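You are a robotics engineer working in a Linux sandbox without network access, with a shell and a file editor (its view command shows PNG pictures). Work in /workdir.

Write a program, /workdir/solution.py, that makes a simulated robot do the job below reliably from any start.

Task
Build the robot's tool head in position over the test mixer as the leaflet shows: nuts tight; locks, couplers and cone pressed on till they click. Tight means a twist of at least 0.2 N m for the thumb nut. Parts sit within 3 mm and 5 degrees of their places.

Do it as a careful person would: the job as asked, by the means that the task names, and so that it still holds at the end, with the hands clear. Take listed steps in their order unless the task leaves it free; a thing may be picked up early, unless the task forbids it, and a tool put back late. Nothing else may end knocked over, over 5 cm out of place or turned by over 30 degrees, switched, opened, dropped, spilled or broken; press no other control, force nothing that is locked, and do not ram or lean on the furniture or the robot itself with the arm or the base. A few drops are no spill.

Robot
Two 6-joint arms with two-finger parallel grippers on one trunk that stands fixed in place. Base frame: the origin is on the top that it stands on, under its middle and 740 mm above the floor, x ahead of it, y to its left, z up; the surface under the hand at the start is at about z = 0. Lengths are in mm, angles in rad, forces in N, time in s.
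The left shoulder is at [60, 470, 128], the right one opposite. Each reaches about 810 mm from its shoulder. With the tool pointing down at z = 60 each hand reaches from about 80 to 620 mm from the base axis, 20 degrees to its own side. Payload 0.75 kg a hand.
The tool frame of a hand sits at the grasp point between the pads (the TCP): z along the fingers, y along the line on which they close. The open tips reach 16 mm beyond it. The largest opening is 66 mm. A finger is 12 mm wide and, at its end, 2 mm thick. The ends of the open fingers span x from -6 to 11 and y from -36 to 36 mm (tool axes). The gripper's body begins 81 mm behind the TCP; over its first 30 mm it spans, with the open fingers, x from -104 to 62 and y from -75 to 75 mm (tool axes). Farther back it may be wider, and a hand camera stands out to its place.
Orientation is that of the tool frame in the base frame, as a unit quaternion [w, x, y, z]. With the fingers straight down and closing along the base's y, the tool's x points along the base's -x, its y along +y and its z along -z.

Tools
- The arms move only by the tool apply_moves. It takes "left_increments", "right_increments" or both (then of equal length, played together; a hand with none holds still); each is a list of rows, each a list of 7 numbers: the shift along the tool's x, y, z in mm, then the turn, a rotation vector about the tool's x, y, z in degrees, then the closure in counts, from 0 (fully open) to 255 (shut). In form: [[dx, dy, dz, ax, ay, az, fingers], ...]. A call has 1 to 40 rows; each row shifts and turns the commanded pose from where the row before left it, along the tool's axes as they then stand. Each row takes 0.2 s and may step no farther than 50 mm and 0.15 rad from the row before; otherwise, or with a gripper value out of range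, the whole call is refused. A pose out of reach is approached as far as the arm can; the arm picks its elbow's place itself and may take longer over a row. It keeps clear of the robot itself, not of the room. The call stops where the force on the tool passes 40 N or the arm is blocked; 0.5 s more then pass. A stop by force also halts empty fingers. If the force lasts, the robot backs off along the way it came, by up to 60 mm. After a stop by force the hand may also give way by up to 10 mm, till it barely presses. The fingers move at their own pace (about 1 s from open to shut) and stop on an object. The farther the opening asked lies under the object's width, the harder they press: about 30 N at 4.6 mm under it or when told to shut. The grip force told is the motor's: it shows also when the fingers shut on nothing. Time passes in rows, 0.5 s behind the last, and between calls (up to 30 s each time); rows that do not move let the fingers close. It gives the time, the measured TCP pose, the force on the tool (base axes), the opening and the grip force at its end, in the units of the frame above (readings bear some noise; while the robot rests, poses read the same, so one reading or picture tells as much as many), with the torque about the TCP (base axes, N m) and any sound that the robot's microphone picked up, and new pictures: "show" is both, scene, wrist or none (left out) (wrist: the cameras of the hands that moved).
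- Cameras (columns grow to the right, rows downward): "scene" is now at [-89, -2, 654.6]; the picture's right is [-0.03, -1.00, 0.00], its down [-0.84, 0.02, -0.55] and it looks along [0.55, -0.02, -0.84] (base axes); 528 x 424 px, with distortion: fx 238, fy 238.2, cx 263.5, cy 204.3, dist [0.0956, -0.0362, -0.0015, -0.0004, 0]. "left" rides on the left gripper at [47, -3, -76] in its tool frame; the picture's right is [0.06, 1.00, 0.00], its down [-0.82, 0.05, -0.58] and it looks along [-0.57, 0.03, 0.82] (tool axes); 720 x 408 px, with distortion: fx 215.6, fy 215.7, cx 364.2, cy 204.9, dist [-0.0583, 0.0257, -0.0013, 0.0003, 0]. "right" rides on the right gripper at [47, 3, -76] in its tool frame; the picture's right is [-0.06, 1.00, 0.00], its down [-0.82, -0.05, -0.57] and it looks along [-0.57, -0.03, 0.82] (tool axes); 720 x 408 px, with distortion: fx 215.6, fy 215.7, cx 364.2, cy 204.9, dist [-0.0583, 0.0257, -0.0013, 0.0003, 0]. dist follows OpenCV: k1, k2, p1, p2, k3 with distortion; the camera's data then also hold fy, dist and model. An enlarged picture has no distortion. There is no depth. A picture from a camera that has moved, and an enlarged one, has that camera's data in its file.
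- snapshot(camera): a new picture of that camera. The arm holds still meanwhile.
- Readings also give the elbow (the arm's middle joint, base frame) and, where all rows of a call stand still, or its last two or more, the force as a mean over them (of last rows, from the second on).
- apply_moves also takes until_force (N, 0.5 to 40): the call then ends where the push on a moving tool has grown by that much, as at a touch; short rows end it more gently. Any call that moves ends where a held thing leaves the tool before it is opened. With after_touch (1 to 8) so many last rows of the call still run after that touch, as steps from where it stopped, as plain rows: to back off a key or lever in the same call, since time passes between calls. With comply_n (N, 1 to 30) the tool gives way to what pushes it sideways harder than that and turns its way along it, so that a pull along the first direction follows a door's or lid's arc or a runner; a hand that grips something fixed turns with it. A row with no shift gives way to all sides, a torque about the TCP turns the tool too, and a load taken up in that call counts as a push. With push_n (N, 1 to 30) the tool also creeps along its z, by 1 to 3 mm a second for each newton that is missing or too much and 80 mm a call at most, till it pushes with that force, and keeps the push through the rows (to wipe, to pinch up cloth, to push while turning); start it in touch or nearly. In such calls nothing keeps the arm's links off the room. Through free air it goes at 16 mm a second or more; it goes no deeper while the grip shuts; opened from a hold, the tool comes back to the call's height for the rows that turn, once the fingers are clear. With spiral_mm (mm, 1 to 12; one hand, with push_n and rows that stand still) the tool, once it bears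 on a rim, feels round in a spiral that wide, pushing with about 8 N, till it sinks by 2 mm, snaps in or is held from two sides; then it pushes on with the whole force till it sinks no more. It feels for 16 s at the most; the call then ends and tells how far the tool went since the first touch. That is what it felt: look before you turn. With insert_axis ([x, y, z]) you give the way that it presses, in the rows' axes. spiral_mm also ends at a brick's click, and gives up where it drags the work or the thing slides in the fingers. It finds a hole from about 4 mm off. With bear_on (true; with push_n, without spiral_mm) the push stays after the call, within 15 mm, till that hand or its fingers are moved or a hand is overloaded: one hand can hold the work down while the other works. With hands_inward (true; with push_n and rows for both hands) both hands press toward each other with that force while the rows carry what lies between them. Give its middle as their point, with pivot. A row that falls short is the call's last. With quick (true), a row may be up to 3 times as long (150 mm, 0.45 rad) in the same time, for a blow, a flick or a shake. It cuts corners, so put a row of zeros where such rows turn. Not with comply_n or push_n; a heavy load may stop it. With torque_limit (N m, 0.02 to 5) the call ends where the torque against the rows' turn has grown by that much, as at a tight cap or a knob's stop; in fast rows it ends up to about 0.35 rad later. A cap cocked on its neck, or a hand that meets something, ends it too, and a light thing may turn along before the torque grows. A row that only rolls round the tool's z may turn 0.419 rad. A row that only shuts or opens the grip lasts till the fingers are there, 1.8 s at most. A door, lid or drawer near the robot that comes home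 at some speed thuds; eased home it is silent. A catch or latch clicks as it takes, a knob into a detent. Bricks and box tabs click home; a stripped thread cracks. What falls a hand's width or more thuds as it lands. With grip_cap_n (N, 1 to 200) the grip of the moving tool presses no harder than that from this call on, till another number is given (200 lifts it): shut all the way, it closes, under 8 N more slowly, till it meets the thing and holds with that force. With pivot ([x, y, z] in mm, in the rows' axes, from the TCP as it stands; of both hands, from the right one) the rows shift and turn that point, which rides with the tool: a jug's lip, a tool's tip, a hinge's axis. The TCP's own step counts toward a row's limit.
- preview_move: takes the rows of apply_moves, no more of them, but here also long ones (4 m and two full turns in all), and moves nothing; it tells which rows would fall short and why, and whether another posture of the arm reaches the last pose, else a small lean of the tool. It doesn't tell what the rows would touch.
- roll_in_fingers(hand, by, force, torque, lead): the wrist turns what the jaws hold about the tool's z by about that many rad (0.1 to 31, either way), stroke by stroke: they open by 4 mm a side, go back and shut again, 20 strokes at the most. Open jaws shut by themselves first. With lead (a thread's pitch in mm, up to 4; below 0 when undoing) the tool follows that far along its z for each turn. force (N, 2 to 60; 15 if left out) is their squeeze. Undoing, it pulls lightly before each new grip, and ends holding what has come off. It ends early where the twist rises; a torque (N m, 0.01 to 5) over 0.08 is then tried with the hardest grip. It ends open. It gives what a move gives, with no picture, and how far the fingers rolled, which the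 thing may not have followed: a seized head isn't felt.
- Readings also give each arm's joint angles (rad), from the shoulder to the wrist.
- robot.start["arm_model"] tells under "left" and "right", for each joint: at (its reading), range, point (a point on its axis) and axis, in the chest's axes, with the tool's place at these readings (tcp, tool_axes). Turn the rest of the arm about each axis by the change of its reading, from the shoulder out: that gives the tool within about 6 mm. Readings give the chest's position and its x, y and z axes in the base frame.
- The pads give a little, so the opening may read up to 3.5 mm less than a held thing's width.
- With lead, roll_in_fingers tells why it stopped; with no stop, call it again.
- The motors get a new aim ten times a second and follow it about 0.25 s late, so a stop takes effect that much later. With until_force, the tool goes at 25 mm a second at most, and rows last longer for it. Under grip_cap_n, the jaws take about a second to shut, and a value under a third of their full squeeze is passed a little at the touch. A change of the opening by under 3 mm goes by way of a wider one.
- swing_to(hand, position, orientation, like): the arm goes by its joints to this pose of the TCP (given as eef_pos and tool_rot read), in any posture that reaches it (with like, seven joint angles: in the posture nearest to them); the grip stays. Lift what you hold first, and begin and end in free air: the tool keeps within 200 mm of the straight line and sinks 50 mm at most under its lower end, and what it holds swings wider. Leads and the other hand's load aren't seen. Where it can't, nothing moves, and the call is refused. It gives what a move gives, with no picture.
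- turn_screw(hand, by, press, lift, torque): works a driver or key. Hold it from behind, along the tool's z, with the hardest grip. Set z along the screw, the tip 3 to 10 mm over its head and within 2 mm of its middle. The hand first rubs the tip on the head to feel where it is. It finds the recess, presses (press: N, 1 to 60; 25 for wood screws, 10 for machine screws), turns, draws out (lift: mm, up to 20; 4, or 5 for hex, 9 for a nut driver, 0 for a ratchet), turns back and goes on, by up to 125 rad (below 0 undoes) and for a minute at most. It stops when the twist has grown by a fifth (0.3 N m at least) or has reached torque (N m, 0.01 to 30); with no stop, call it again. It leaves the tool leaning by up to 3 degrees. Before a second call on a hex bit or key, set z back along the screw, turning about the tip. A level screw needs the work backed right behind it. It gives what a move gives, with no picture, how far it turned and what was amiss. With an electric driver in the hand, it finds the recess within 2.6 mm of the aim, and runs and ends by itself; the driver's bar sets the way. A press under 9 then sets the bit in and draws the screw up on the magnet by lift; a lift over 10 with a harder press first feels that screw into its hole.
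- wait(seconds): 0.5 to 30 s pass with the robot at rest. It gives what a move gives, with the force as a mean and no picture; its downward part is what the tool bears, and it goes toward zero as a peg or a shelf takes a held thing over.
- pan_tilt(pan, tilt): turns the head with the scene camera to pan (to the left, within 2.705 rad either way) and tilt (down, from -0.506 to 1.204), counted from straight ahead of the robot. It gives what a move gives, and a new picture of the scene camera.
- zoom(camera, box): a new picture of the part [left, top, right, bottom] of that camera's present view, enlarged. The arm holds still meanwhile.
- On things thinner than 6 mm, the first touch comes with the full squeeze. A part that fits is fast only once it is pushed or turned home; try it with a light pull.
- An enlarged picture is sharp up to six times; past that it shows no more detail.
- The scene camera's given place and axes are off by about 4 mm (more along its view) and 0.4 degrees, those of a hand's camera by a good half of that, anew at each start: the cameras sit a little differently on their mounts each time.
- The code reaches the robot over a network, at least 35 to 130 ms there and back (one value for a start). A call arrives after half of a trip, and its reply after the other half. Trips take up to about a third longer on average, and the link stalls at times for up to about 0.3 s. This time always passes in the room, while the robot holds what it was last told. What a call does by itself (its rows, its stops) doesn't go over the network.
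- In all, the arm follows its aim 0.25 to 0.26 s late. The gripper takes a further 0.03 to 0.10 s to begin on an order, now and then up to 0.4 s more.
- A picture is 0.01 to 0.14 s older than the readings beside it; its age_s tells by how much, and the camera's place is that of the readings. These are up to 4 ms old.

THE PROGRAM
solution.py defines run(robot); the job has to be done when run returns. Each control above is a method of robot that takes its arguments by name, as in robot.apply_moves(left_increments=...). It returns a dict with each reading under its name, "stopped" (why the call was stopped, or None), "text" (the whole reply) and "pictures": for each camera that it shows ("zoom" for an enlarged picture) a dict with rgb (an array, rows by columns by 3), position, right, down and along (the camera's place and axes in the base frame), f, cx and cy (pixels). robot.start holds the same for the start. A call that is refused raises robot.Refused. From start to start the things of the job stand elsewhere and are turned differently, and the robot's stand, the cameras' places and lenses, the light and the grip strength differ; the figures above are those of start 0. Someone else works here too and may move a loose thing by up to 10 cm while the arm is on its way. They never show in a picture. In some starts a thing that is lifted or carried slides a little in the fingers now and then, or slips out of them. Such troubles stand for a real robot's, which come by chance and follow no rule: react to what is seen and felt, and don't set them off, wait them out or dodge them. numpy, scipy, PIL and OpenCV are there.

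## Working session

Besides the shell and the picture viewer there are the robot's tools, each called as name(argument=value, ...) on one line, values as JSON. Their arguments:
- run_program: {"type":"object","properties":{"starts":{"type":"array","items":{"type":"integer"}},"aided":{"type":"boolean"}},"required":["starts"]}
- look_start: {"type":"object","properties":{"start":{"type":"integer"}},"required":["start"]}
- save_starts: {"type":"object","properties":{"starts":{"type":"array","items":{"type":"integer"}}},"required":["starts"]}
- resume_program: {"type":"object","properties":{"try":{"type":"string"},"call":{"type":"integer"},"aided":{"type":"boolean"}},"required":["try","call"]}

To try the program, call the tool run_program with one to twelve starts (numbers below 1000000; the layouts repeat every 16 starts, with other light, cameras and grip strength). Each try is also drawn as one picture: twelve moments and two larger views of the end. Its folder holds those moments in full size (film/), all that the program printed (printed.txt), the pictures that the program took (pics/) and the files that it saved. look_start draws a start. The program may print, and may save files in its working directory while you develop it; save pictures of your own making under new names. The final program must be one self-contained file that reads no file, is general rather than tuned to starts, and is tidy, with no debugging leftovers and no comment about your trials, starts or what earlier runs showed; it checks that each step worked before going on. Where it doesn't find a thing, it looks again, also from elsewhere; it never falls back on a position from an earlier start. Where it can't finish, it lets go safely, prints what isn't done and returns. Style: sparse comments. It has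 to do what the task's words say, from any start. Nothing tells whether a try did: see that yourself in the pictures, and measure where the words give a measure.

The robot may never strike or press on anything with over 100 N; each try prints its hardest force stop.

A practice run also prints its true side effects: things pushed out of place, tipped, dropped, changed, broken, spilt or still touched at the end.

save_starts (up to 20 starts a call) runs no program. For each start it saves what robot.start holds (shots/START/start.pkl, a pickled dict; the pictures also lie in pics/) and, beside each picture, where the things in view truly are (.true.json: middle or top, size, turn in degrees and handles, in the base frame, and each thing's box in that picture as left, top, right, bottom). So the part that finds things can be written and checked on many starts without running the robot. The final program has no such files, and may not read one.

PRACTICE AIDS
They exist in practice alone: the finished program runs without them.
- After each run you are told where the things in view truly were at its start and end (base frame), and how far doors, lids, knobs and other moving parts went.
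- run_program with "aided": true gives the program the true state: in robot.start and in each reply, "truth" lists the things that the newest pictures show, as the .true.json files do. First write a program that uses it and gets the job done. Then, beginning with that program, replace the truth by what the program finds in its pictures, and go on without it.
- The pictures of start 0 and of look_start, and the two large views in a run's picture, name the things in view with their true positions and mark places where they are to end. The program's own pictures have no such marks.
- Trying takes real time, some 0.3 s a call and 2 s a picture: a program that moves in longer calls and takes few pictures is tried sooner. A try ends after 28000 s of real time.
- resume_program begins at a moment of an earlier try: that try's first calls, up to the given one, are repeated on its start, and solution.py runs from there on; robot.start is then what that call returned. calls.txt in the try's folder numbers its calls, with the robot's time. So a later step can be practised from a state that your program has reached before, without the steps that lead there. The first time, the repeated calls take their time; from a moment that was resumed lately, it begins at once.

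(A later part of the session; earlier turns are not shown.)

```bash
cd /workdir && cat src/e_arm.py
```

```text
from d_survey import *  #dev


# ---------------------------------------------------------------- arms

UPPER_ARM, FOREARM, HAND = 305.9, 300.0, 199.8
JOINT_LOW = np.array([-2.2, -1.7, 0.42, -1.4, 0.3, -2.95])
JOINT_HIGH = np.array([2.2, 1.18, 2.95, 1.4, 2.12, 2.95])
AXES = 2, 1, 1, 2, 1, 2
GIVE = np.array([0, 5, 5, 25, 25, 0]) * 1e-6
WIDEST = 66.0
HANG = np.array([0.5, 0.8, 0.8, 0.5, 0.5, 0.5])
DOWN = np.diag([-1.0, 1.0, -1.0])

# Sections of a finger (z; x from, to; y from, to beyond its tip's inner face) and of the rest of the hand.
FINGER_SECTIONS = (16, -1, 9.5, 0, 2), (-14, -12, 15.5, 3, 15.5), (-50, -31, 28, 4, 27), (-81, -31, 30, 4, 27)
HAND_BLOCKS = ((-22, 33, 75, -105, -81), (42, 62, 10, -100, -77), (-122, -22, 40, -150, -103),
               (-35, 45, 50, -235, -105))


def upright(yaw, lean):
    """The tool's axes when it points down and then leans toward yaw, its camera trailing."""
    return about_z(yaw) @ about_y(-lean) @ DOWN


def loft(a, b, step):
    """Points on the skin of the solid between two sections."""
    a, b = np.array(a, float), np.array(b, float)
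    spans = abs(a[0] - b[0]), max(a[2] - a[1], b[2] - b[1]), max(a[4] - a[3], b[4] - b[3])
    grid = np.stack(np.meshgrid(*(np.linspace(0, 1, int(s / step) + 2) for s in spans)), -1).reshape(-1, 3)
    t, u, v = grid[(grid % 1 == 0).any(1)].T
    z, x0, x1, y0, y1 = (a + np.outer(t, b - a)).T
    return np.c_[x0 + u * (x1 - x0), y0 + v * (y1 - y0), z]


def skin(shape, step=10):
    boxes = [(c - h, c + h) for kind, c, h, _ in shape if kind in ('block', 'rod')]
    return np.vstack([loft((a[2], a[0], b[0], a[1], b[1]), (b[2], a[0], b[0], a[1], b[1]), step) for a, b in boxes])


FINGER_PIECES = [loft(a, b, step) for a, b, step in zip(FINGER_SECTIONS, FINGER_SECTIONS[1:], (4, 7, 9))]
HAND_POINTS = np.vstack([loft((z0, x0, x1, -y, y), (z1, x0, x1, -y, y), 9 if z1 > -100 else 20)
                         for x0, x1, y, z0, z1 in HAND_BLOCKS])


def fingers(opening):
    return [(P + [0, opening / 2, 0]) * [1, s, 1] for s in SIDES for P in FINGER_PIECES]


def finger_edges(opening):
    edges = []
    for s in SIDES:
        front, back = np.array([[9.2, s * opening / 2, 16], [-0.7, s * opening / 2, 16]])
        outer = front + [0, s * 1.63, 0]
        edges += [wire(front, back), wire(outer, outer + [5.68, s * 13.73, -30]),
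                  wire(back, back + [-10.77, s * 2.97, -30])]
    return edges


class Arm:
    """Moves a hand to true poses.

    error holds what lies between the readings and the truth: joint offsets, sag, the base's and the camera's
    seat, and a rest that holds only near the present posture. A joint trails its command by an amount
    between two bounds, depending on which way it last went.
    """

    ERROR = np.r_[[0.03] * 6, 1e-5, 3e-5, 5e-5, 5e-5, 7, 7, 4, 0.003, 0.003, [0.8] * 3, [0.005] * 3,
                  [0.5] * 3, [0.003] * 3]

    def __init__(self, robot, side):
        self.robot, self.side = robot, side
        sign = 1 if side == 'left' else -1
        self.shoulder = np.array([60.0, sign * 470, 128])
        self.rest = pose((270, sign * 560, 290), DOWN)
        self.camera = Camera(robot, side)
        self.error, self.cov = np.zeros(len(self.ERROR)), np.diag(self.ERROR ** 2)
        self.error[6:8] = -1.5e-5, -4e-5
        self.trail = np.array([(-2.5, -8, -13, -2.5, -3, -1.5), (2, 5, 2, 2, 2, 2.5)]) / 1000
        self.q = self.load = self.grip = self.held = self.lost = None
        self.counts, self.calibrated = 0, False
        self.added, self.sounds, self.idle_twists = np.zeros(6), [], [0.06]
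        self.note(robot.start)
        self.command = self.read
        self.mount = inv(self.read) @ Picture(robot.start['pictures'][side]).cam
        self.mount[:3, 3] = 47, -3 * sign, -76
        self.given_mount = self.mount

    def links(self, q):
        """The frames of the six joints, the last one moved out to the TCP."""
        frames, T = [], pose(self.shoulder)
        for angle, axis, length in zip(q, AXES, (0, 0, UPPER_ARM, FOREARM, 0, HAND)):
            T = T @ pose((0, 0, length), spin(np.eye(3)[axis] * angle))
            frames.append(T)
        return frames

    def joints(self, T):
        wrist = T[:3, 3] - HAND * T[:3, 2] - self.shoulder
        bend = np.arccos(np.clip((wrist @ wrist - UPPER_ARM ** 2 - FOREARM ** 2) / (2 * UPPER_ARM * FOREARM), -1, 1))
        turn = np.arctan2(wrist[1], wrist[0])
        dip = np.arctan2(norm(wrist[:2]), wrist[2]) - np.arctan2(FOREARM * np.sin(bend), UPPER_ARM + FOREARM * np.cos(bend))
        M = (spin([0, 0, turn]) @ spin([0, dip + bend, 0])).T @ T[:3, :3]
        return np.array([turn, dip, bend, np.arctan2(M[1, 2], M[0, 2]), np.arccos(np.clip(M[2, 2], -1, 1)),
                         np.arctan2(M[2, 1], -M[2, 0])])

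    def levers(self, q, along):
        """The levers on the joints of a weight on the tool's axis."""
        frames = self.links(q)
        axes = np.array([F[:3, axis] for F, axis in zip(frames, AXES)])
        arms = carry(frames[5], (0, 0, along)) - np.array(frames)[:, :3, 3]
        return axes[:, 0] * arms[:, 1] - axes[:, 1] * arms[:, 0]

    def bent(self, q, error):
        return error[:6] + np.r_[0, error[6:10], 0] * self.levers(q, -90)

    def ends(self, error):
        base = pose(self.shoulder) @ twist(np.r_[error[10:15], 0]) @ pose(-self.shoulder)
        return base, twist(error[15:21] + error[21:])

    def truly(self, error):
        base, tip = self.ends(error)
        return base @ self.links(self.q + self.bent(self.q, error))[5] @ tip

    def readings_for(self, T):
        base, tip = self.ends(self.error)
        q = self.joints(inv(base) @ T @ inv(tip))
        return q - self.bent(q, self.error)

    def slack(self, T):
        """How far the nearest joint would be from its limit."""
        base, tip = self.ends(self.error)
        q = self.joints(inv(base) @ T @ inv(tip))
        if q[2] < 0.05:
            return -1.0
        q = q - self.error[:6]
        return min((q - JOINT_LOW).min(), (JOINT_HIGH - q).min())

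    def overreach(self, T):
        """By how many degrees the tool has to lean outward for its point to be within reach."""
        base, tip = self.ends(self.error)
        wrist = carry(inv(base) @ T @ inv(tip), (0, 0, -HAND)) - self.shoulder
        span = (UPPER_ARM + FOREARM) * np.cos((JOINT_LOW[2] + self.error[2] + 0.07) / 2)
        return max(0.0, norm(wrist) - span) / 2.7

    def within_reach(self, T):
        out = T[:2, 3] - self.shoulder[:2]
        lean = np.radians(min(25, self.overreach(T)))
        return pose(T[:3, 3], spin(np.array([out[1], -out[0], 0]) / norm(out) * lean) @ T[:3, :3])

    def note(self, reply):
        w, x, y, z = reply[self.side + '_tool_rot']
        self.reply, self.opening = reply, reply[self.side + '_gripper_width']
        self.force = np.array(reply[self.side + '_wrist_force'])
        self.sounds += re.findall(r'\w+', ' '.join(re.findall(r'heard:(.*)', reply['text'])))
        self.note_pose(pose(reply[self.side + '_eef_pos'], Rotation.from_quat([x, y, z, w]).as_matrix()))

    def note_pose(self, read):
        self.read, q = read, self.joints(read)
        if self.q is not None:
            keep = np.r_[np.ones(21), np.full(6, 0.97 * np.exp(-norm(q - self.q) / 0.6))]
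            self.error = self.error * keep
            self.cov = self.cov * np.outer(keep, keep) + np.diag((1 - keep ** 2) * self.ERROR ** 2)
        self.q = q
        self.tool = self.truly(self.error)

    @property
    def part(self):
        return self.tool @ self.held

    @property
    def weight(self):
        return self.load.kind.weight if self.load else 0.0

    @property
    def twist(self):
        """The torque with which the last joint turns the tool, its friction included."""
        return float(-self.read[:3, 2] @ self.reply[self.side + '_wrist_torque'])

    def swing(self, T):
        p, (x, y, z, w) = T[:3, 3].round(1), Rotation.from_matrix(T[:3, :3]).as_quat().round(3).tolist()
        self.note(self.robot.swing_to(hand=self.side, position=p.tolist(), orientation=[w, x, y, z]))
        self.command, self.added = pose(p, Rotation.from_quat([x, y, z, w]).as_matrix()), np.zeros(6)

    def restart(self):
        """After a stop the robot counts from the measured pose, and adds the arm's sag by itself."""
        self.command, self.added = self.read, self.bounds(self.q, 0).mean(0)

    def regain(self):
        if self.added.any():
            self.swing(self.links(self.joints(self.command) + self.added)[5])

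    def took(self, reply):
        """Notes a reply, and tells whether the call went as it was asked."""
        self.note(reply)
        stopped, short = reply['stopped'], 'out of reach' in reply['text']
        if stopped or short:
            self.restart()
        DEV.reply(self, reply)  #dev
        if self.load and (self.opening < self.grip.width - 8 or stopped and 'left the' in stopped):
            self.lost, self.load = self.load.kind, None
            raise Trouble(f'the {self.lost.name} slipped from the fingers')
        return not (stopped or short)

    def send(self, commands, **how):
        rows = []
        for T in commands:
            step = twist_of(inv(self.command) @ T)
            shift, turn = step[:3].round(1), np.degrees(step[3:]).round(2)  # the robot's own resolution
            rows.append([*shift.tolist(), *turn.tolist(), self.counts])
            self.command = self.command @ pose(shift, spin(np.radians(turn)))
        return self.took(self.robot.apply_moves(**{self.side + '_increments': rows}, **how))

    def go(self, *goals, step=24.0, touching=False, **how):
        """Goes straight from one pose to the next, and tells whether it got through without a stop."""
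        q, last = self.q, self.tool
        lead, commands, command = self.joints(self.command) + self.added - q, [], self.command
        for goal in map(self.within_reach, goals):
            if self.slack(goal) < -0.08:
                raise Trouble(f'a pose is beyond the {self.side} arm')
            n = int(max(norm(goal[:3, 3] - last[:3, 3]) / step, norm(turn_of(inv(last) @ goal)) / 0.1)) + 1
            for i in range(n):
                ahead = self.readings_for(between(last, goal, (i + 1) / n))
                lead, q = np.clip(lead + 15 * (ahead - q), *self.bounds(ahead, self.weight)), ahead
                aim = self.links(q + lead - self.added)[5]
                gap = twist_of(inv(command) @ aim)
                parts = int(max(norm(gap[:3]) / 48, norm(gap[3:]) / 0.145)) + 1
                commands += [between(command, aim, (k + 1) / parts) for k in range(parts)]
                command = aim
            last = goal
        commands.append(command)
        for i in range(0, len(commands), 40):
            if not self.send(commands[i:i + 40], **how):
                return False
        if not touching:
            self.learn_trail(lead, q + lead - self.q)
        DEV.went(self, goals[-1], lead, q)  #dev
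        return True

    def bounds(self, q, weight):
        reach = UPPER_ARM * np.sin(q[1]) + FOREARM * np.sin(q[1] + q[2])
        return self.trail - np.outer((8.7e-5, 1.7e-5), np.eye(6)[1]) * reach + weight * GIVE * self.levers(q, 15)

    def learn_trail(self, lead, seen):
        low, high = self.bounds(self.q, self.weight)
        share = (lead - low) / (high - low)
        heavy = np.array([0, 1, 1, 0, 0, 0])
        rates = np.where(heavy, 0.35 * np.array([share < 0.1, share > 0.9]), 0.2)
        self.trail = self.trail + rates * np.clip(seen - lead, -0.01, 0.01)
        self.trail[0] = np.minimum(self.trail[0], self.trail[1] - 0.003)

    def move(self, *goals, **how):
        if not self.go(*goals, **how):
            raise Trouble(f'the {self.side} arm was held up: {self.reply["stopped"] or "out of reach"}')

    def miss(self, goal, points):
        """How far points of the tool are from where the goal has them: sideways at most, and upward."""
        off = np.atleast_2d(carry(self.tool, points) - carry(goal, points))
        return norm(off[:, :2], axis=1).max(), off[:, 2].mean()

    def settle(self, goal, points, within, tries=5):
        """Comes down to the pose, till the given points of the tool are that near their places sideways."""
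        for attempt in range(tries + 5):
            aside, high = self.miss(goal, points)
            most = (within * (1 + 0.15 * attempt), 2) if attempt < tries else (within + 2, 3.5)
            if aside < most[0] and abs(high) < most[1]:
                return
            self.move(*([raised(goal, 4)] if high < 3 else []), goal, step=8)
        raise Trouble(f'the {self.side} hand does not get to its place')

    def hanging(self):
        """The joint commands with which the arm neither pushes nor pulls where it is."""
        low, high = self.bounds(self.q, 0)
        return self.q + low + HANG * (high - low) - self.added

    def relax(self):
        goal = self.links(self.hanging())[5]
        self.send([between(self.command, goal, share) for share in (0.4, 0.7, 1)])

    def roll(self, angle, pivot, **how):
        """Turns the tool about a line along its z, and tells whether it got through.

        Shoulder and elbow hang meanwhile, or their friction would pull on what the hand screws down.
        """
        q = self.joints(self.command)
        q[1:3] = self.hanging()[1:3]
        n = int(abs(angle) / 0.14) + 1
        turns = [pose(pivot, spin([0, 0, angle * i / n])) @ pose(-pivot) for i in range(n + 1)]
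        return self.send([self.links(q)[5] @ turn for turn in turns], **how)

    def open_to(self, opening, **how):
        counts = int(round(255 * (1 - np.clip(opening, 0, WIDEST) / WIDEST)))
        if counts != self.counts:
            self.counts = counts
            self.send([self.command], **how)

    def points(self, T, opening, load=None):
        """Points on the hand, on the underside of the forearm and on a load, with the tool at T."""
        elbow, wrist = (F[:3, 3] for F in self.links(self.joints(T))[2:4])
        forearm = np.linspace(elbow, wrist, 20)[:, None] + [(i, j, -35) for i in (-20, 0, 20) for j in (-20, 0, 20)]
        own = np.vstack([*fingers(opening), HAND_POINTS, *([] if load is None else [load])])
        return np.vstack([carry(T, own), forearm.reshape(-1, 3)])

    def picture(self, points=None):
        pic = self.camera.take(None if points is None else carry(inv(self.tool @ self.mount), points))
        self.note_pose(pic.cam @ inv(self.given_mount))
        pic.cam = self.tool @ self.mount
        pic.mask = pic.covered([carry(self.tool, P[P[:, 2] > -62]) for P in fingers(self.opening)], 0.012 * pic.f)
        return pic

    def find_fingers(self, opening):
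        """Measures where the camera sits from where it sees the fingertips."""
        self.open_to(opening)
        edges = finger_edges(self.opening)
        pic = self.camera.take(carry(inv(self.mount), [(5, s * (self.opening / 2 + 18), 10) for s in SIDES]))
        pic.cam = self.mount
        fit = Fit(pic, [(edges, np.eye(4))], [], np.eye(4), spread(3, 0), search=7)
        DEV.fit('fingers', pic, fit, [(edges, np.eye(4))], [])  #dev
        if fit.score > 0.6:
            self.mount = inv(fit.move) @ self.mount
        return fit.score > 0.6

    def observe(self, pic, things, others, loose=None, least=0.45, trusted=0.0):
        """Lays things on a picture of this hand's camera, and corrects the arm's model and a loose thing by it.

        A fit that scores less than trusted is tried again without regard to the model.
        """
        frame, placed, cov = pose(things[0].middle), [t.placed for t in things], self.cov
        pic.cam = self.tool @ self.mount

        def seeming(error):
            return inv(frame) @ self.tool @ inv(self.truly(error)) @ frame

        A = np.array([twist_of(seeming(self.error + d)) / d.sum() for d in np.diag(self.ERROR / 100)]).T
        own = loose.cov if loose else np.zeros((6, 6))
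        prior = A @ cov @ A.T + own
        sd, size = np.sqrt(np.diag(prior)), things[0].kind.radius
        guesses = [np.eye(6)[5] * sd[5] * k for k in ((0, -1.3, 1.3) if sd[5] * size > 3 else (0,))]
        fit = Fit(pic, placed, others, frame, prior, search=3 + 3 * sd[:3].max(),
                  reach=np.clip(1.5 * sd[3:].max() * size, 1.5, 8), guesses=guesses)
        if fit.score < trusted:
            guesses = [fit.x + (0, 0, 0, a, b, 0) for a, b in ((0, 0), (0.05, 0), (-0.05, 0), (0, 0.05), (0, -0.05))]
            free = Fit(pic, placed, others, frame, spread(25, 5), search=10, reach=4, guesses=guesses)
            if free.score > max(0.6, fit.score + 0.05) and free.count > 150:
                for doubt in 0.001 * 3.0 ** np.arange(7):
                    if free.x @ inv(prior + free.cov) @ free.x > 12:
                        cov = self.cov + doubt * np.diag(self.ERROR ** 2)
                        prior = A @ cov @ A.T + own
                fit = Fit(pic, placed, others, frame, prior, reach=0.5, guesses=[free.x])
        DEV.fit(things[0].kind.name, pic, fit, placed, others)  #dev
        if fit.score < least or fit.x @ inv(prior) @ fit.x > 80:
            return False
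        gain, own_gain = cov @ A.T @ inv(prior), own @ inv(prior)
        error, shift = self.error, np.zeros(6)
        for _ in range(3):
            rest = twist_of(twist(fit.x) @ inv(seeming(error) @ twist(shift)))
            error, shift = error + gain @ rest, shift + own_gain @ rest
        self.error, self.cov = error, cov - gain @ (prior - fit.cov) @ gain.T
        self.tool = self.truly(error)
        pic.cam = self.tool @ self.mount
        if loose:
            loose.T = frame @ twist(shift) @ inv(frame) @ loose.T
            loose.cov = own - 0.8 * own_gain @ (prior - fit.cov) @ own_gain.T
        return True
```

```bash
cd /workdir && cat src/f_plan.py src/g_table.py
```

```text
from e_arm import *  #dev


# ---------------------------------------------------------------- planning

MARGINS = 2, 5, 9, 20
TRAVEL, HEADROOM = 3, 15
LEANS = 0, 10, 20, 30, 40, -15, -30
STEEP_LEANS = 0, 20, 45, 50, 55, -20, -35, -40
PAD = np.array([3.0, 0, 12])
ALIKE = np.array([30, 30, 30, 0.2, 0.2, 0.5])
ROBOT_PARTS = [rod(0, 0, 100, 0, 30), rod(0, 0, 64, 0, 700),
               *(part for s in SIDES for part in (rod(60, s * 470, 200, 0, 85), rod(60, s * 470, 144, 0, 180)))]


# The tool's pose in a part's axes, the part's width there, and how far it stands over the fingertips.
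Grip = namedtuple('Grip', 'T width over')
Hold = namedtuple('Hold', 'cost arm grip at')
Carry = namedtuple('Carry', 'cost arm grip start end')
NO_WAY = Carry(np.inf, None, None, None, None)


class Room:
    """Height maps of all that stands on the table, widened by each of the margins."""

    def __init__(self, strangers, solids):
        self.maps = []
        solids = sorted([*solids, *hulls(ROBOT_PARTS)], key=lambda P: P[:, 2].max())
        for margin, unknown in zip(MARGINS, strangers):
            heights = np.zeros(unknown.shape, np.float32)
            for P in solids:
                hull = cv2.convexHull((P[:, :2] - ROOM_LOW)[:, ::-1].round().astype(np.int32))
                cv2.fillConvexPoly(heights, hull, P[:, 2].max())
                cv2.polylines(heights, [hull], True, P[:, 2].max(), 2 * margin)
            self.maps.append(np.maximum(heights, unknown))

    def under(self, level, P):
        return height_at(self.maps[level], P)

    def lift(self, P, level=TRAVEL):
        """How far the points have to be raised to pass safely over everything."""
        return max(0.0, (self.under(level, P) + HEADROOM - P[:, 2]).max())

    def blocks(self, P):
        return (self.under(0, P) > P[:, 2] + 3).sum() > 5

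    def roominess(self, P):
        """How many of the margins the points keep; the lowest of them may come close to what is below."""
        rise = 0.25 * (P[:, 2] - P[:, 2].min())
        for level, margin in enumerate(MARGINS):
            if (self.under(level, P) + np.minimum(margin, rise) - 0.5 > P[:, 2]).any():
                return level
        return len(MARGINS)


def turns(kind):
    return [pose(R=about_z(a)) for a in np.arange(0, 360, 360 / kind.ways if kind.ways else 15)]


def tips_at(W, z):
    return raised(W, z - carry(W, FINGER_PIECES[0])[:, 2].min())


def grips(kind):
    """Ways to hold an upright part."""
    pad = PAD * [0.2, 1, 1] if kind.fastens == 'thread' else PAD
    own = cKDTree(skin(kind.shape, 4))
    for lean in LEANS:
        for yaw in ((0,), (90, -90), (90,))[kind.ways]:
            G = tips_at(pose(R=upright(yaw, lean)) @ pose(-pad), kind.tips)
            if own.query(carry(G, HAND_POINTS))[0].min() > 6:
                yield Grip(G, kind.width, kind.face[2] - kind.tips)


def peg_grips():
    """Ways to hold the bar by its peg."""
    return [Grip(tips_at(pose(R=upright(yaw, lean)) @ pose(-PAD), 9.5), 11.5, BAR.height - 9.5)
            for lean in LEANS for yaw in range(0, 180, 20)]


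def side_grips(kind, T):
    """Ways to hold a fallen part so that it can be turned about the line on which the fingers close."""
    centre, heights = carry(T, (0, 0, (kind.tips + kind.face[2]) / 2)), carry(T, kind.corners)[:, 2]
    for axis, width in enumerate(kind.face[:2]) if kind.ways else [(1, kind.width)]:
        yaw = np.degrees(np.arctan2(T[1, axis], T[0, axis]))
        for side, lean in product(SIDES, STEEP_LEANS) if abs(T[2, axis]) < 0.2 and width < WIDEST else ():
            W = pose(centre, upright(yaw + 90 * side, lean)) @ pose(-PAD)
            tips = max(heights.min() + 1.5, carry(W, FINGER_PIECES[0])[:, 2].min())
            yield Grip(inv(T) @ tips_at(W, tips), width, heights.max() - tips)


def pokes(kind):
    """Poses of the tool that put the shut fingertips on a round part's top."""
    return [Grip(pose((-0.15 * kind.face[0] * np.sign(lean), 0, kind.height), upright(0, lean)) @ pose((-4, 0, -16.5)), 0, 0)
            for lean in LEANS]


def opening_for(grip):
    return min(WIDEST, grip.width + 11) if grip.width else 0


def from_base(arm, P):
    """How far the points are from where the robot stops short of its own base."""
    low = P[P[:, 2] < 90]
    return (norm(low[:, :2] - arm.shoulder[:2], axis=1) - 116 + 0.5 * np.maximum(25 - low[:, 2], 0)).min(initial=99)


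def above(arm, T, height):
    """The pose from which the hand comes down to T; it slants in where the arm's base is near."""
    out = T[:3, 3] - arm.shoulder
    slope = 0.5 * np.clip((175 - norm(out[:2])) / 25, 0, 1) * (T[2, 3] < 60)
    return pose(np.r_[slope * min(height, 60) * out[:2] / norm(out[:2]), height]) @ T


def posture_cost(arm, T):
    slack = arm.slack(T)
    q = arm.joints(T)
    return 10 * max(0, 0.3 - slack) + 3 * max(0, 1 - q[2]) + 0.25 * abs(q[5]) if slack > 0.03 else np.inf


def beside(arm, room, T, opening, load):
    """The nearest pose beside T from which the hand can rise over everything, or None."""
    P = arm.points(T, opening, load)
    for far in (20, 45):
        for a in np.radians(np.arange(0, 360, 45)):
            shift = far * np.array([np.cos(a), np.sin(a), 0])
            S = pose(shift) @ T
            if (arm.overreach(raised(S, room.lift(P + shift))) < 10 and arm.slack(S) > 0
                    and all(room.lift(P + share * shift, 0) < HEADROOM - 5 for share in (0.25, 0.5, 0.75, 1))):
                return S
    return None


def room_cost(arm, room, T, opening, load, rise):
    """How awkward a pose is to come down to and to leave, or infinity."""
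    P = arm.points(T, opening)
    roomy, base = room.roominess(P), from_base(arm, P)
    if not roomy or base < -3:
        return np.inf
    lift = room.lift(arm.points(T, opening, load)) if base > 25 else 80
    if arm.overreach(raised(T, lift)) > 15 and beside(arm, room, raised(T, rise), opening, load) is not None:
        lift, roomy = rise, 1
    top = above(arm, T, max(rise + 20, lift))
    low, high = arm.overreach(above(arm, T, rise)), arm.overreach(top)
    if low > 3 or high > 15 or arm.slack(arm.within_reach(top)) < 0:
        return np.inf
    if base <= 25 and not room.roominess(arm.points(above(arm, T, 30), opening)):
        return np.inf
    return (0, 4, 1.5, 0.5, 0)[roomy] + 2 * low + high / 3 + max(0, 20 - base) / 3


def hold(arm, room, kind, T, grip, rise, leaning=0.2, banned=()):
    """The best way to hold a part with this grip where it stands at T; at is the part's pose for it."""
    G, opening, load = grip.T, opening_for(grip), carry(inv(grip.T), skin(kind.shape))
    options = [P for P in (T @ turn for turn in turns(kind)) if abs((P @ G)[2, 1]) < 0.2 and (P @ G)[2, 2] < -0.5]
    costs = [posture_cost(arm, P @ G) + leaning * ((180 - tilt_of(P @ G)) / 15) ** 2
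             + sum(4 for B in banned if norm(twist_of(inv(B) @ P @ G) / ALIKE) < 1) for P in options]
    best = Hold(np.inf, arm, grip, None)
    for i in np.argsort(costs):
        if costs[i] < best.cost:
            cost = costs[i] + room_cost(arm, room, options[i] @ G, opening, load, rise)
            if cost < best.cost:
                best = Hold(cost, arm, grip, options[i])
    return best


def cheapest(ways):
    return min(ways, key=lambda way: way.cost, default=NO_WAY)


def best_carry(starts, ends):
    return cheapest(Carry(a.cost + b.cost, a.arm, a.grip, a.at, b.at) for a, b in zip(starts, ends))


def route(arm, room, goal):
    """Poses that lead the hand and its load over everything to the goal."""
    load = carry(arm.held, skin(arm.load.kind.shape)) if arm.load else None
    ends = arm.tool, goal

    def clear_of_tall(T):
        hemmed = arm.overreach(raised(T, room.lift(arm.points(T, arm.opening, load)))) > 15
        S = beside(arm, room, T, arm.opening, load) if hemmed else None
        return T if S is None else S

    start, goal = map(clear_of_tall, ends)
    qa, qb = arm.joints(start), arm.joints(goal)
    n = int(max(norm(goal[:3, 3] - start[:3, 3]) / 20, np.abs(qb - qa).max() / 0.085)) + 2
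    shares = np.linspace(0, 1, n)

    def lift_for(T):
        lift = room.lift(arm.points(T, arm.opening, load))
        if arm.overreach(raised(T, lift)):
            lift += room.lift(arm.points(arm.within_reach(raised(T, lift)), arm.opening, load))
        return lift

    best = None
    for bow, ahead in (0, 0), (-50, 0), (50, 0), (50, 1), (-110, 0), (110, 0), (110, 1), (-110, 1), (-180, 0):
        poses = []
        for s in shares:
            p = start[:3, 3] + s * (goal[:3, 3] - start[:3, 3])
            out = np.eye(3)[0] if ahead else (p - arm.shoulder) * [1, 1, 0]
            poses.append(pose(p + bow * np.sin(np.pi * s) * out / norm(out), arm.links(qa + s * (qb - qa))[5][:3, :3]))
        z = np.array([T[2, 3] for T in poses])
        need = z + [lift_for(T) for T in poses]
        need = np.array([need[max(0, i - 1):i + 2].max() if 0 < i < n - 1 else need[i] for i in range(n)])
        need = np.minimum(np.maximum.accumulate(need), np.maximum.accumulate(need[::-1])[::-1])
        poses = [raised(T, dz) for T, dz in zip(poses, need - z)]
        near = min(norm(T[:2, 3] - arm.shoulder[:2]) for T in poses[1:])
        cost = need.max() + 0.2 * abs(bow) + 3 * max(0, 170 - near) + 3 * max(map(arm.overreach, poses))
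        if min(arm.slack(arm.within_reach(T)) for T in poses) > -0.06 and (best is None or cost < best[0]):
            best = cost, poses
        if best and best[0] < max(need[0], need[-1]) + 20 + 0.2 * abs(bow):
            break
    if best is None:
        raise Trouble(f'the {arm.side} arm finds no free way')
    poses = [ends[0], *([] if start is ends[0] else [start]), *best[1], goal, *([] if goal is ends[1] else [ends[1]])]
    legs = np.diff([T[:3, 3] for T in poses], axis=0)
    legs /= norm(legs, axis=1, keepdims=True) + 1e-6
    sharp = np.r_[norm(np.diff(legs, axis=0), axis=1) > 0.8, False]
    return [T for T, corner in zip(poses[1:], sharp) for _ in range(1 + corner)]
from f_plan import *  #dev


# ---------------------------------------------------------------- the table

WANTED = (FINGER, FINGER, SENSOR, SENSOR, COUPLER, COUPLER, PLATE, BODY, BAR, VIAL, CONE, LOCK, LOCK, NUT, NUT,
          SLEEVE, SLEEVE)
TABLE_LOW, TABLE_HIGH = np.array([0, -720]), np.array([700, 720])


def on_table(p, far=620):
    return 20 < p[0] < far and abs(p[1]) < 660 and norm([p[0] - 60, abs(p[1]) - 470]) > 108 and norm(p[:2]) > 60


class Table:
    """What stands where. The dock, as it is first seen, anchors all other places."""

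    def __init__(self, robot):
        self.robot, self.head = robot, Camera(robot, 'scene')
        self.dock = self.tray = self.overview = self.strangers = self.backdrop = None
        self.loose, self.built, self.seen, self.fallen = [], [], [], set()
        self.gazes = cycle([(0.0, 1.0), (0.08, 1.05), (-0.08, 0.95)])

    @property
    def surveyed(self):
        return self.strangers is not None

    @property
    def assembly(self):
        return [self.dock, *self.built]

    @property
    def things(self):
        return [t for t in (self.dock, self.tray, *self.built, *self.loose) if t]

    def missing(self):
        kinds = list(WANTED)
        for thing in self.loose + self.built:
            kinds.remove(thing.kind)
        return kinds

    def room(self, *without):
        return Room(self.strangers, [P for t in self.things if t not in without for P in t.solids])

    def around(self, p):
        return [t for t in self.things if norm(t.T[:2, 3] - p[:2]) < 150 + t.kind.radius]

    def others(self, *without):
        return [t.placed for t in self.around(without[0].T[:3, 3]) if t not in without]

    def add_missing(self, pictures, low, high):
        """Looks in the pictures for upright parts whose places are not known, and gives the view from above."""
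        top = TopView(pictures, np.maximum(low, TABLE_LOW), np.minimum(high, TABLE_HIGH))
        tray = self.tray.T[:2, 3]
        over_tray = TopView(pictures, tray - 180, tray + 180)
        for kind in [kind for kind in self.missing() if kind not in self.fallen]:
            T = None
            if kind.sunk:
                T = over_tray.find(kind, self.things, lambda p: norm(p[:2] - tray) < 110, TRAY_TOP - kind.sunk)
            if T is None:
                T = top.find(kind, self.things, on_table)
            if T is not None:
                self.loose.append(Thing(kind, T))
                DEV.say('found', kind.name, T[:3, 3], yaw_of(T))  #dev
        return top

    def survey(self):
        """Finds the things with the head's camera; the arms have to be out of its view."""
        pan, tilt = next(self.gazes)
        self.robot.pan_tilt(pan=pan, tilt=tilt)
        whole = self.head.take()
        tiles = [carry(inv(whole.cam), cube((270, y, 0), np.array([190, 120, 0]))) for y in (-380, 380, 0)]
        pictures = [whole, *(self.head.take(tile) for tile in tiles)]
        if not self.tray:
            top = TopView(pictures, TABLE_LOW, TABLE_HIGH)
            self.dock = self.dock or self.fixture(top, DOCK)
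            self.tray = self.fixture(top, TRAY)
        before, self.loose = self.loose, [t for t in self.loose if t.T[2, 3] > TRAY_TOP]
        self.add_missing(pictures, TABLE_LOW, TABLE_HIGH)
        for old in [t for t in before if t not in self.loose]:
            same = [t for t in self.loose if t.kind is old.kind and norm(t.T[:3, 3] - old.T[:3, 3]) < 7]
            if same:
                self.loose.remove(same[0])
            if same or old.kind in self.missing():
                self.loose.append(old)
        self.overview, self.seen = TopView(pictures, ROOM_LOW, ROOM_HIGH), []
        self.map_strangers()
        if self.backdrop is None:
            _, labels, stats, _ = cv2.connectedComponentsWithStats(np.uint8(self.strangers[1] > 0))
            self.backdrop = self.strangers[1] * (stats[labels, 4] > 20000)

    def map_strangers(self):
        self.seen += [Thing(t.kind, t.T) for t in self.things]
        unknown = self.overview.strangers(self.seen)
        self.strangers = [cv2.dilate(unknown, np.ones((2 * margin + 1,) * 2)) for margin in MARGINS]

    def fixture(self, top, kind):
        T = top.find(kind, self.things, on_table)
        if T is None:
            raise Trouble(f'the {kind.name} is not to be seen')
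        DEV.say('found', kind.name, T[:3, 3], yaw_of(T))  #dev
        return Thing(kind, T)

    @staticmethod
    def spots(room, kind, arms, rest=np.eye(4)):
        """Free places to set a part down, those first that the arms reach best."""
        foot = skin(kind.shape)
        yaws = range(0, 360, 45) if abs(rest[2, 2]) < 0.9 or kind.ways == 1 else range(0, 180, 45) if kind.ways else (0,)
        places = [pose((x, y, 0), about_z(yaw)) @ rest for x in range(110, 440, 25) for y in range(-400, 401, 25) for yaw in yaws]
        free = [T for T in places if not room.under(TRAVEL, carry(T, foot)).any()]
        return sorted(free, key=lambda T: max(abs(norm(T[:2, 3] - arm.shoulder[:2]) - 330) for arm in arms)
                      + max(0, 165 - norm(T[:2, 3])))

    def spot_for(self, arm):
        """A free place for the part in this hand."""
        kind, room = arm.load.kind, self.room()
        for rest in kind.rests:
            for spot in self.spots(room, kind, [arm], rest):
                put = hold(arm, room, kind, spot, arm.grip._replace(T=inv(arm.held)), 40, 0)
                if put.cost < 5:
                    return put.at
        raise Trouble(f'there is no room for the {kind.name}')

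    def plan(self, arms, thing, seat, banned):
        """The cheapest way to carry an upright thing to its seat, or else to a free spot from where it gets there."""
        kind, room = thing.kind, self.room(thing)

        def holds(T, choices, rise=40, leaning=0.2):
            return [hold(arm, room, kind, T, grip, rise, leaning, banned) for arm, grip in choices]

        choices = firsts = list(product(arms, grips(kind)))
        picks = holds(thing.T, choices, max(40, thing.caught + 6))
        puts = holds(seat, choices, kind.entry + 4, 200 if kind.fastens == 'thread' else 0.8)
        best = best_carry(picks, puts)
        DEV.log('  plan', kind.name, 'picks', np.array([h.cost for h in picks]), 'puts', np.array([h.cost for h in puts]))  #dev
        if kind is BAR and cheapest(picks).cost > 8:
            more = sorted(holds(thing.T, product(arms, peg_grips())), key=lambda h: h.cost)[:8]
            picks, firsts = picks + more, choices + [(h.arm, h.grip) for h in more]
        first, second = cheapest(picks), cheapest(puts)
        least = first.cost + second.cost + 3
        if best.cost > least + 1:
            for spot in self.spots(room, kind, [first.arm, second.arm])[:40]:
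                stops = holds(spot, firsts)
                leg = best_carry(picks, stops)
                best = cheapest([best, leg._replace(cost=leg.cost + best_carry(stops, puts).cost + 3)])
                if best.cost < least + 1:
                    break
        return best

    def plan_turn(self, arms, thing, banned):
        """The cheapest way to stand a fallen thing up, or else to lay it where that can be done."""
        kind, room = thing.kind, self.room(thing)

        def picks_at(T):
            picks = [hold(arm, room, kind, T, grip, 40, 0.05, banned) for arm, grip in product(arms, side_grips(kind, T))]
            return [h for h in picks if h.cost < np.inf]

        def carry_to(spot, picks):
            return best_carry(picks, [hold(h.arm, room, kind, spot, h.grip, 40, 0.05, banned) for h in picks])

        picks = picks_at(thing.T)
        if not picks:
            return NO_WAY
        arm = cheapest(picks).arm
        stands = [T for one in arms for T in self.spots(room, kind, [one])[:24:4]]
        best = cheapest(carry_to(T, picks) for T in stands)
        lies = [T for rest in kind.rests if abs(rest[2, 2]) < 0.2 for T in self.spots(room, kind, [arm], rest)[:200:3]]
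        for spot in lies:
            if best.cost < 9:
                break
            leg = carry_to(spot, picks)
            if leg.cost + 4 < best.cost and (seconds := picks_at(leg.end)):
                rest_of_way = cheapest(carry_to(T, seconds) for T in stands[::3])
                best = cheapest([best, leg._replace(cost=leg.cost + rest_of_way.cost + 3)])
        return best
```

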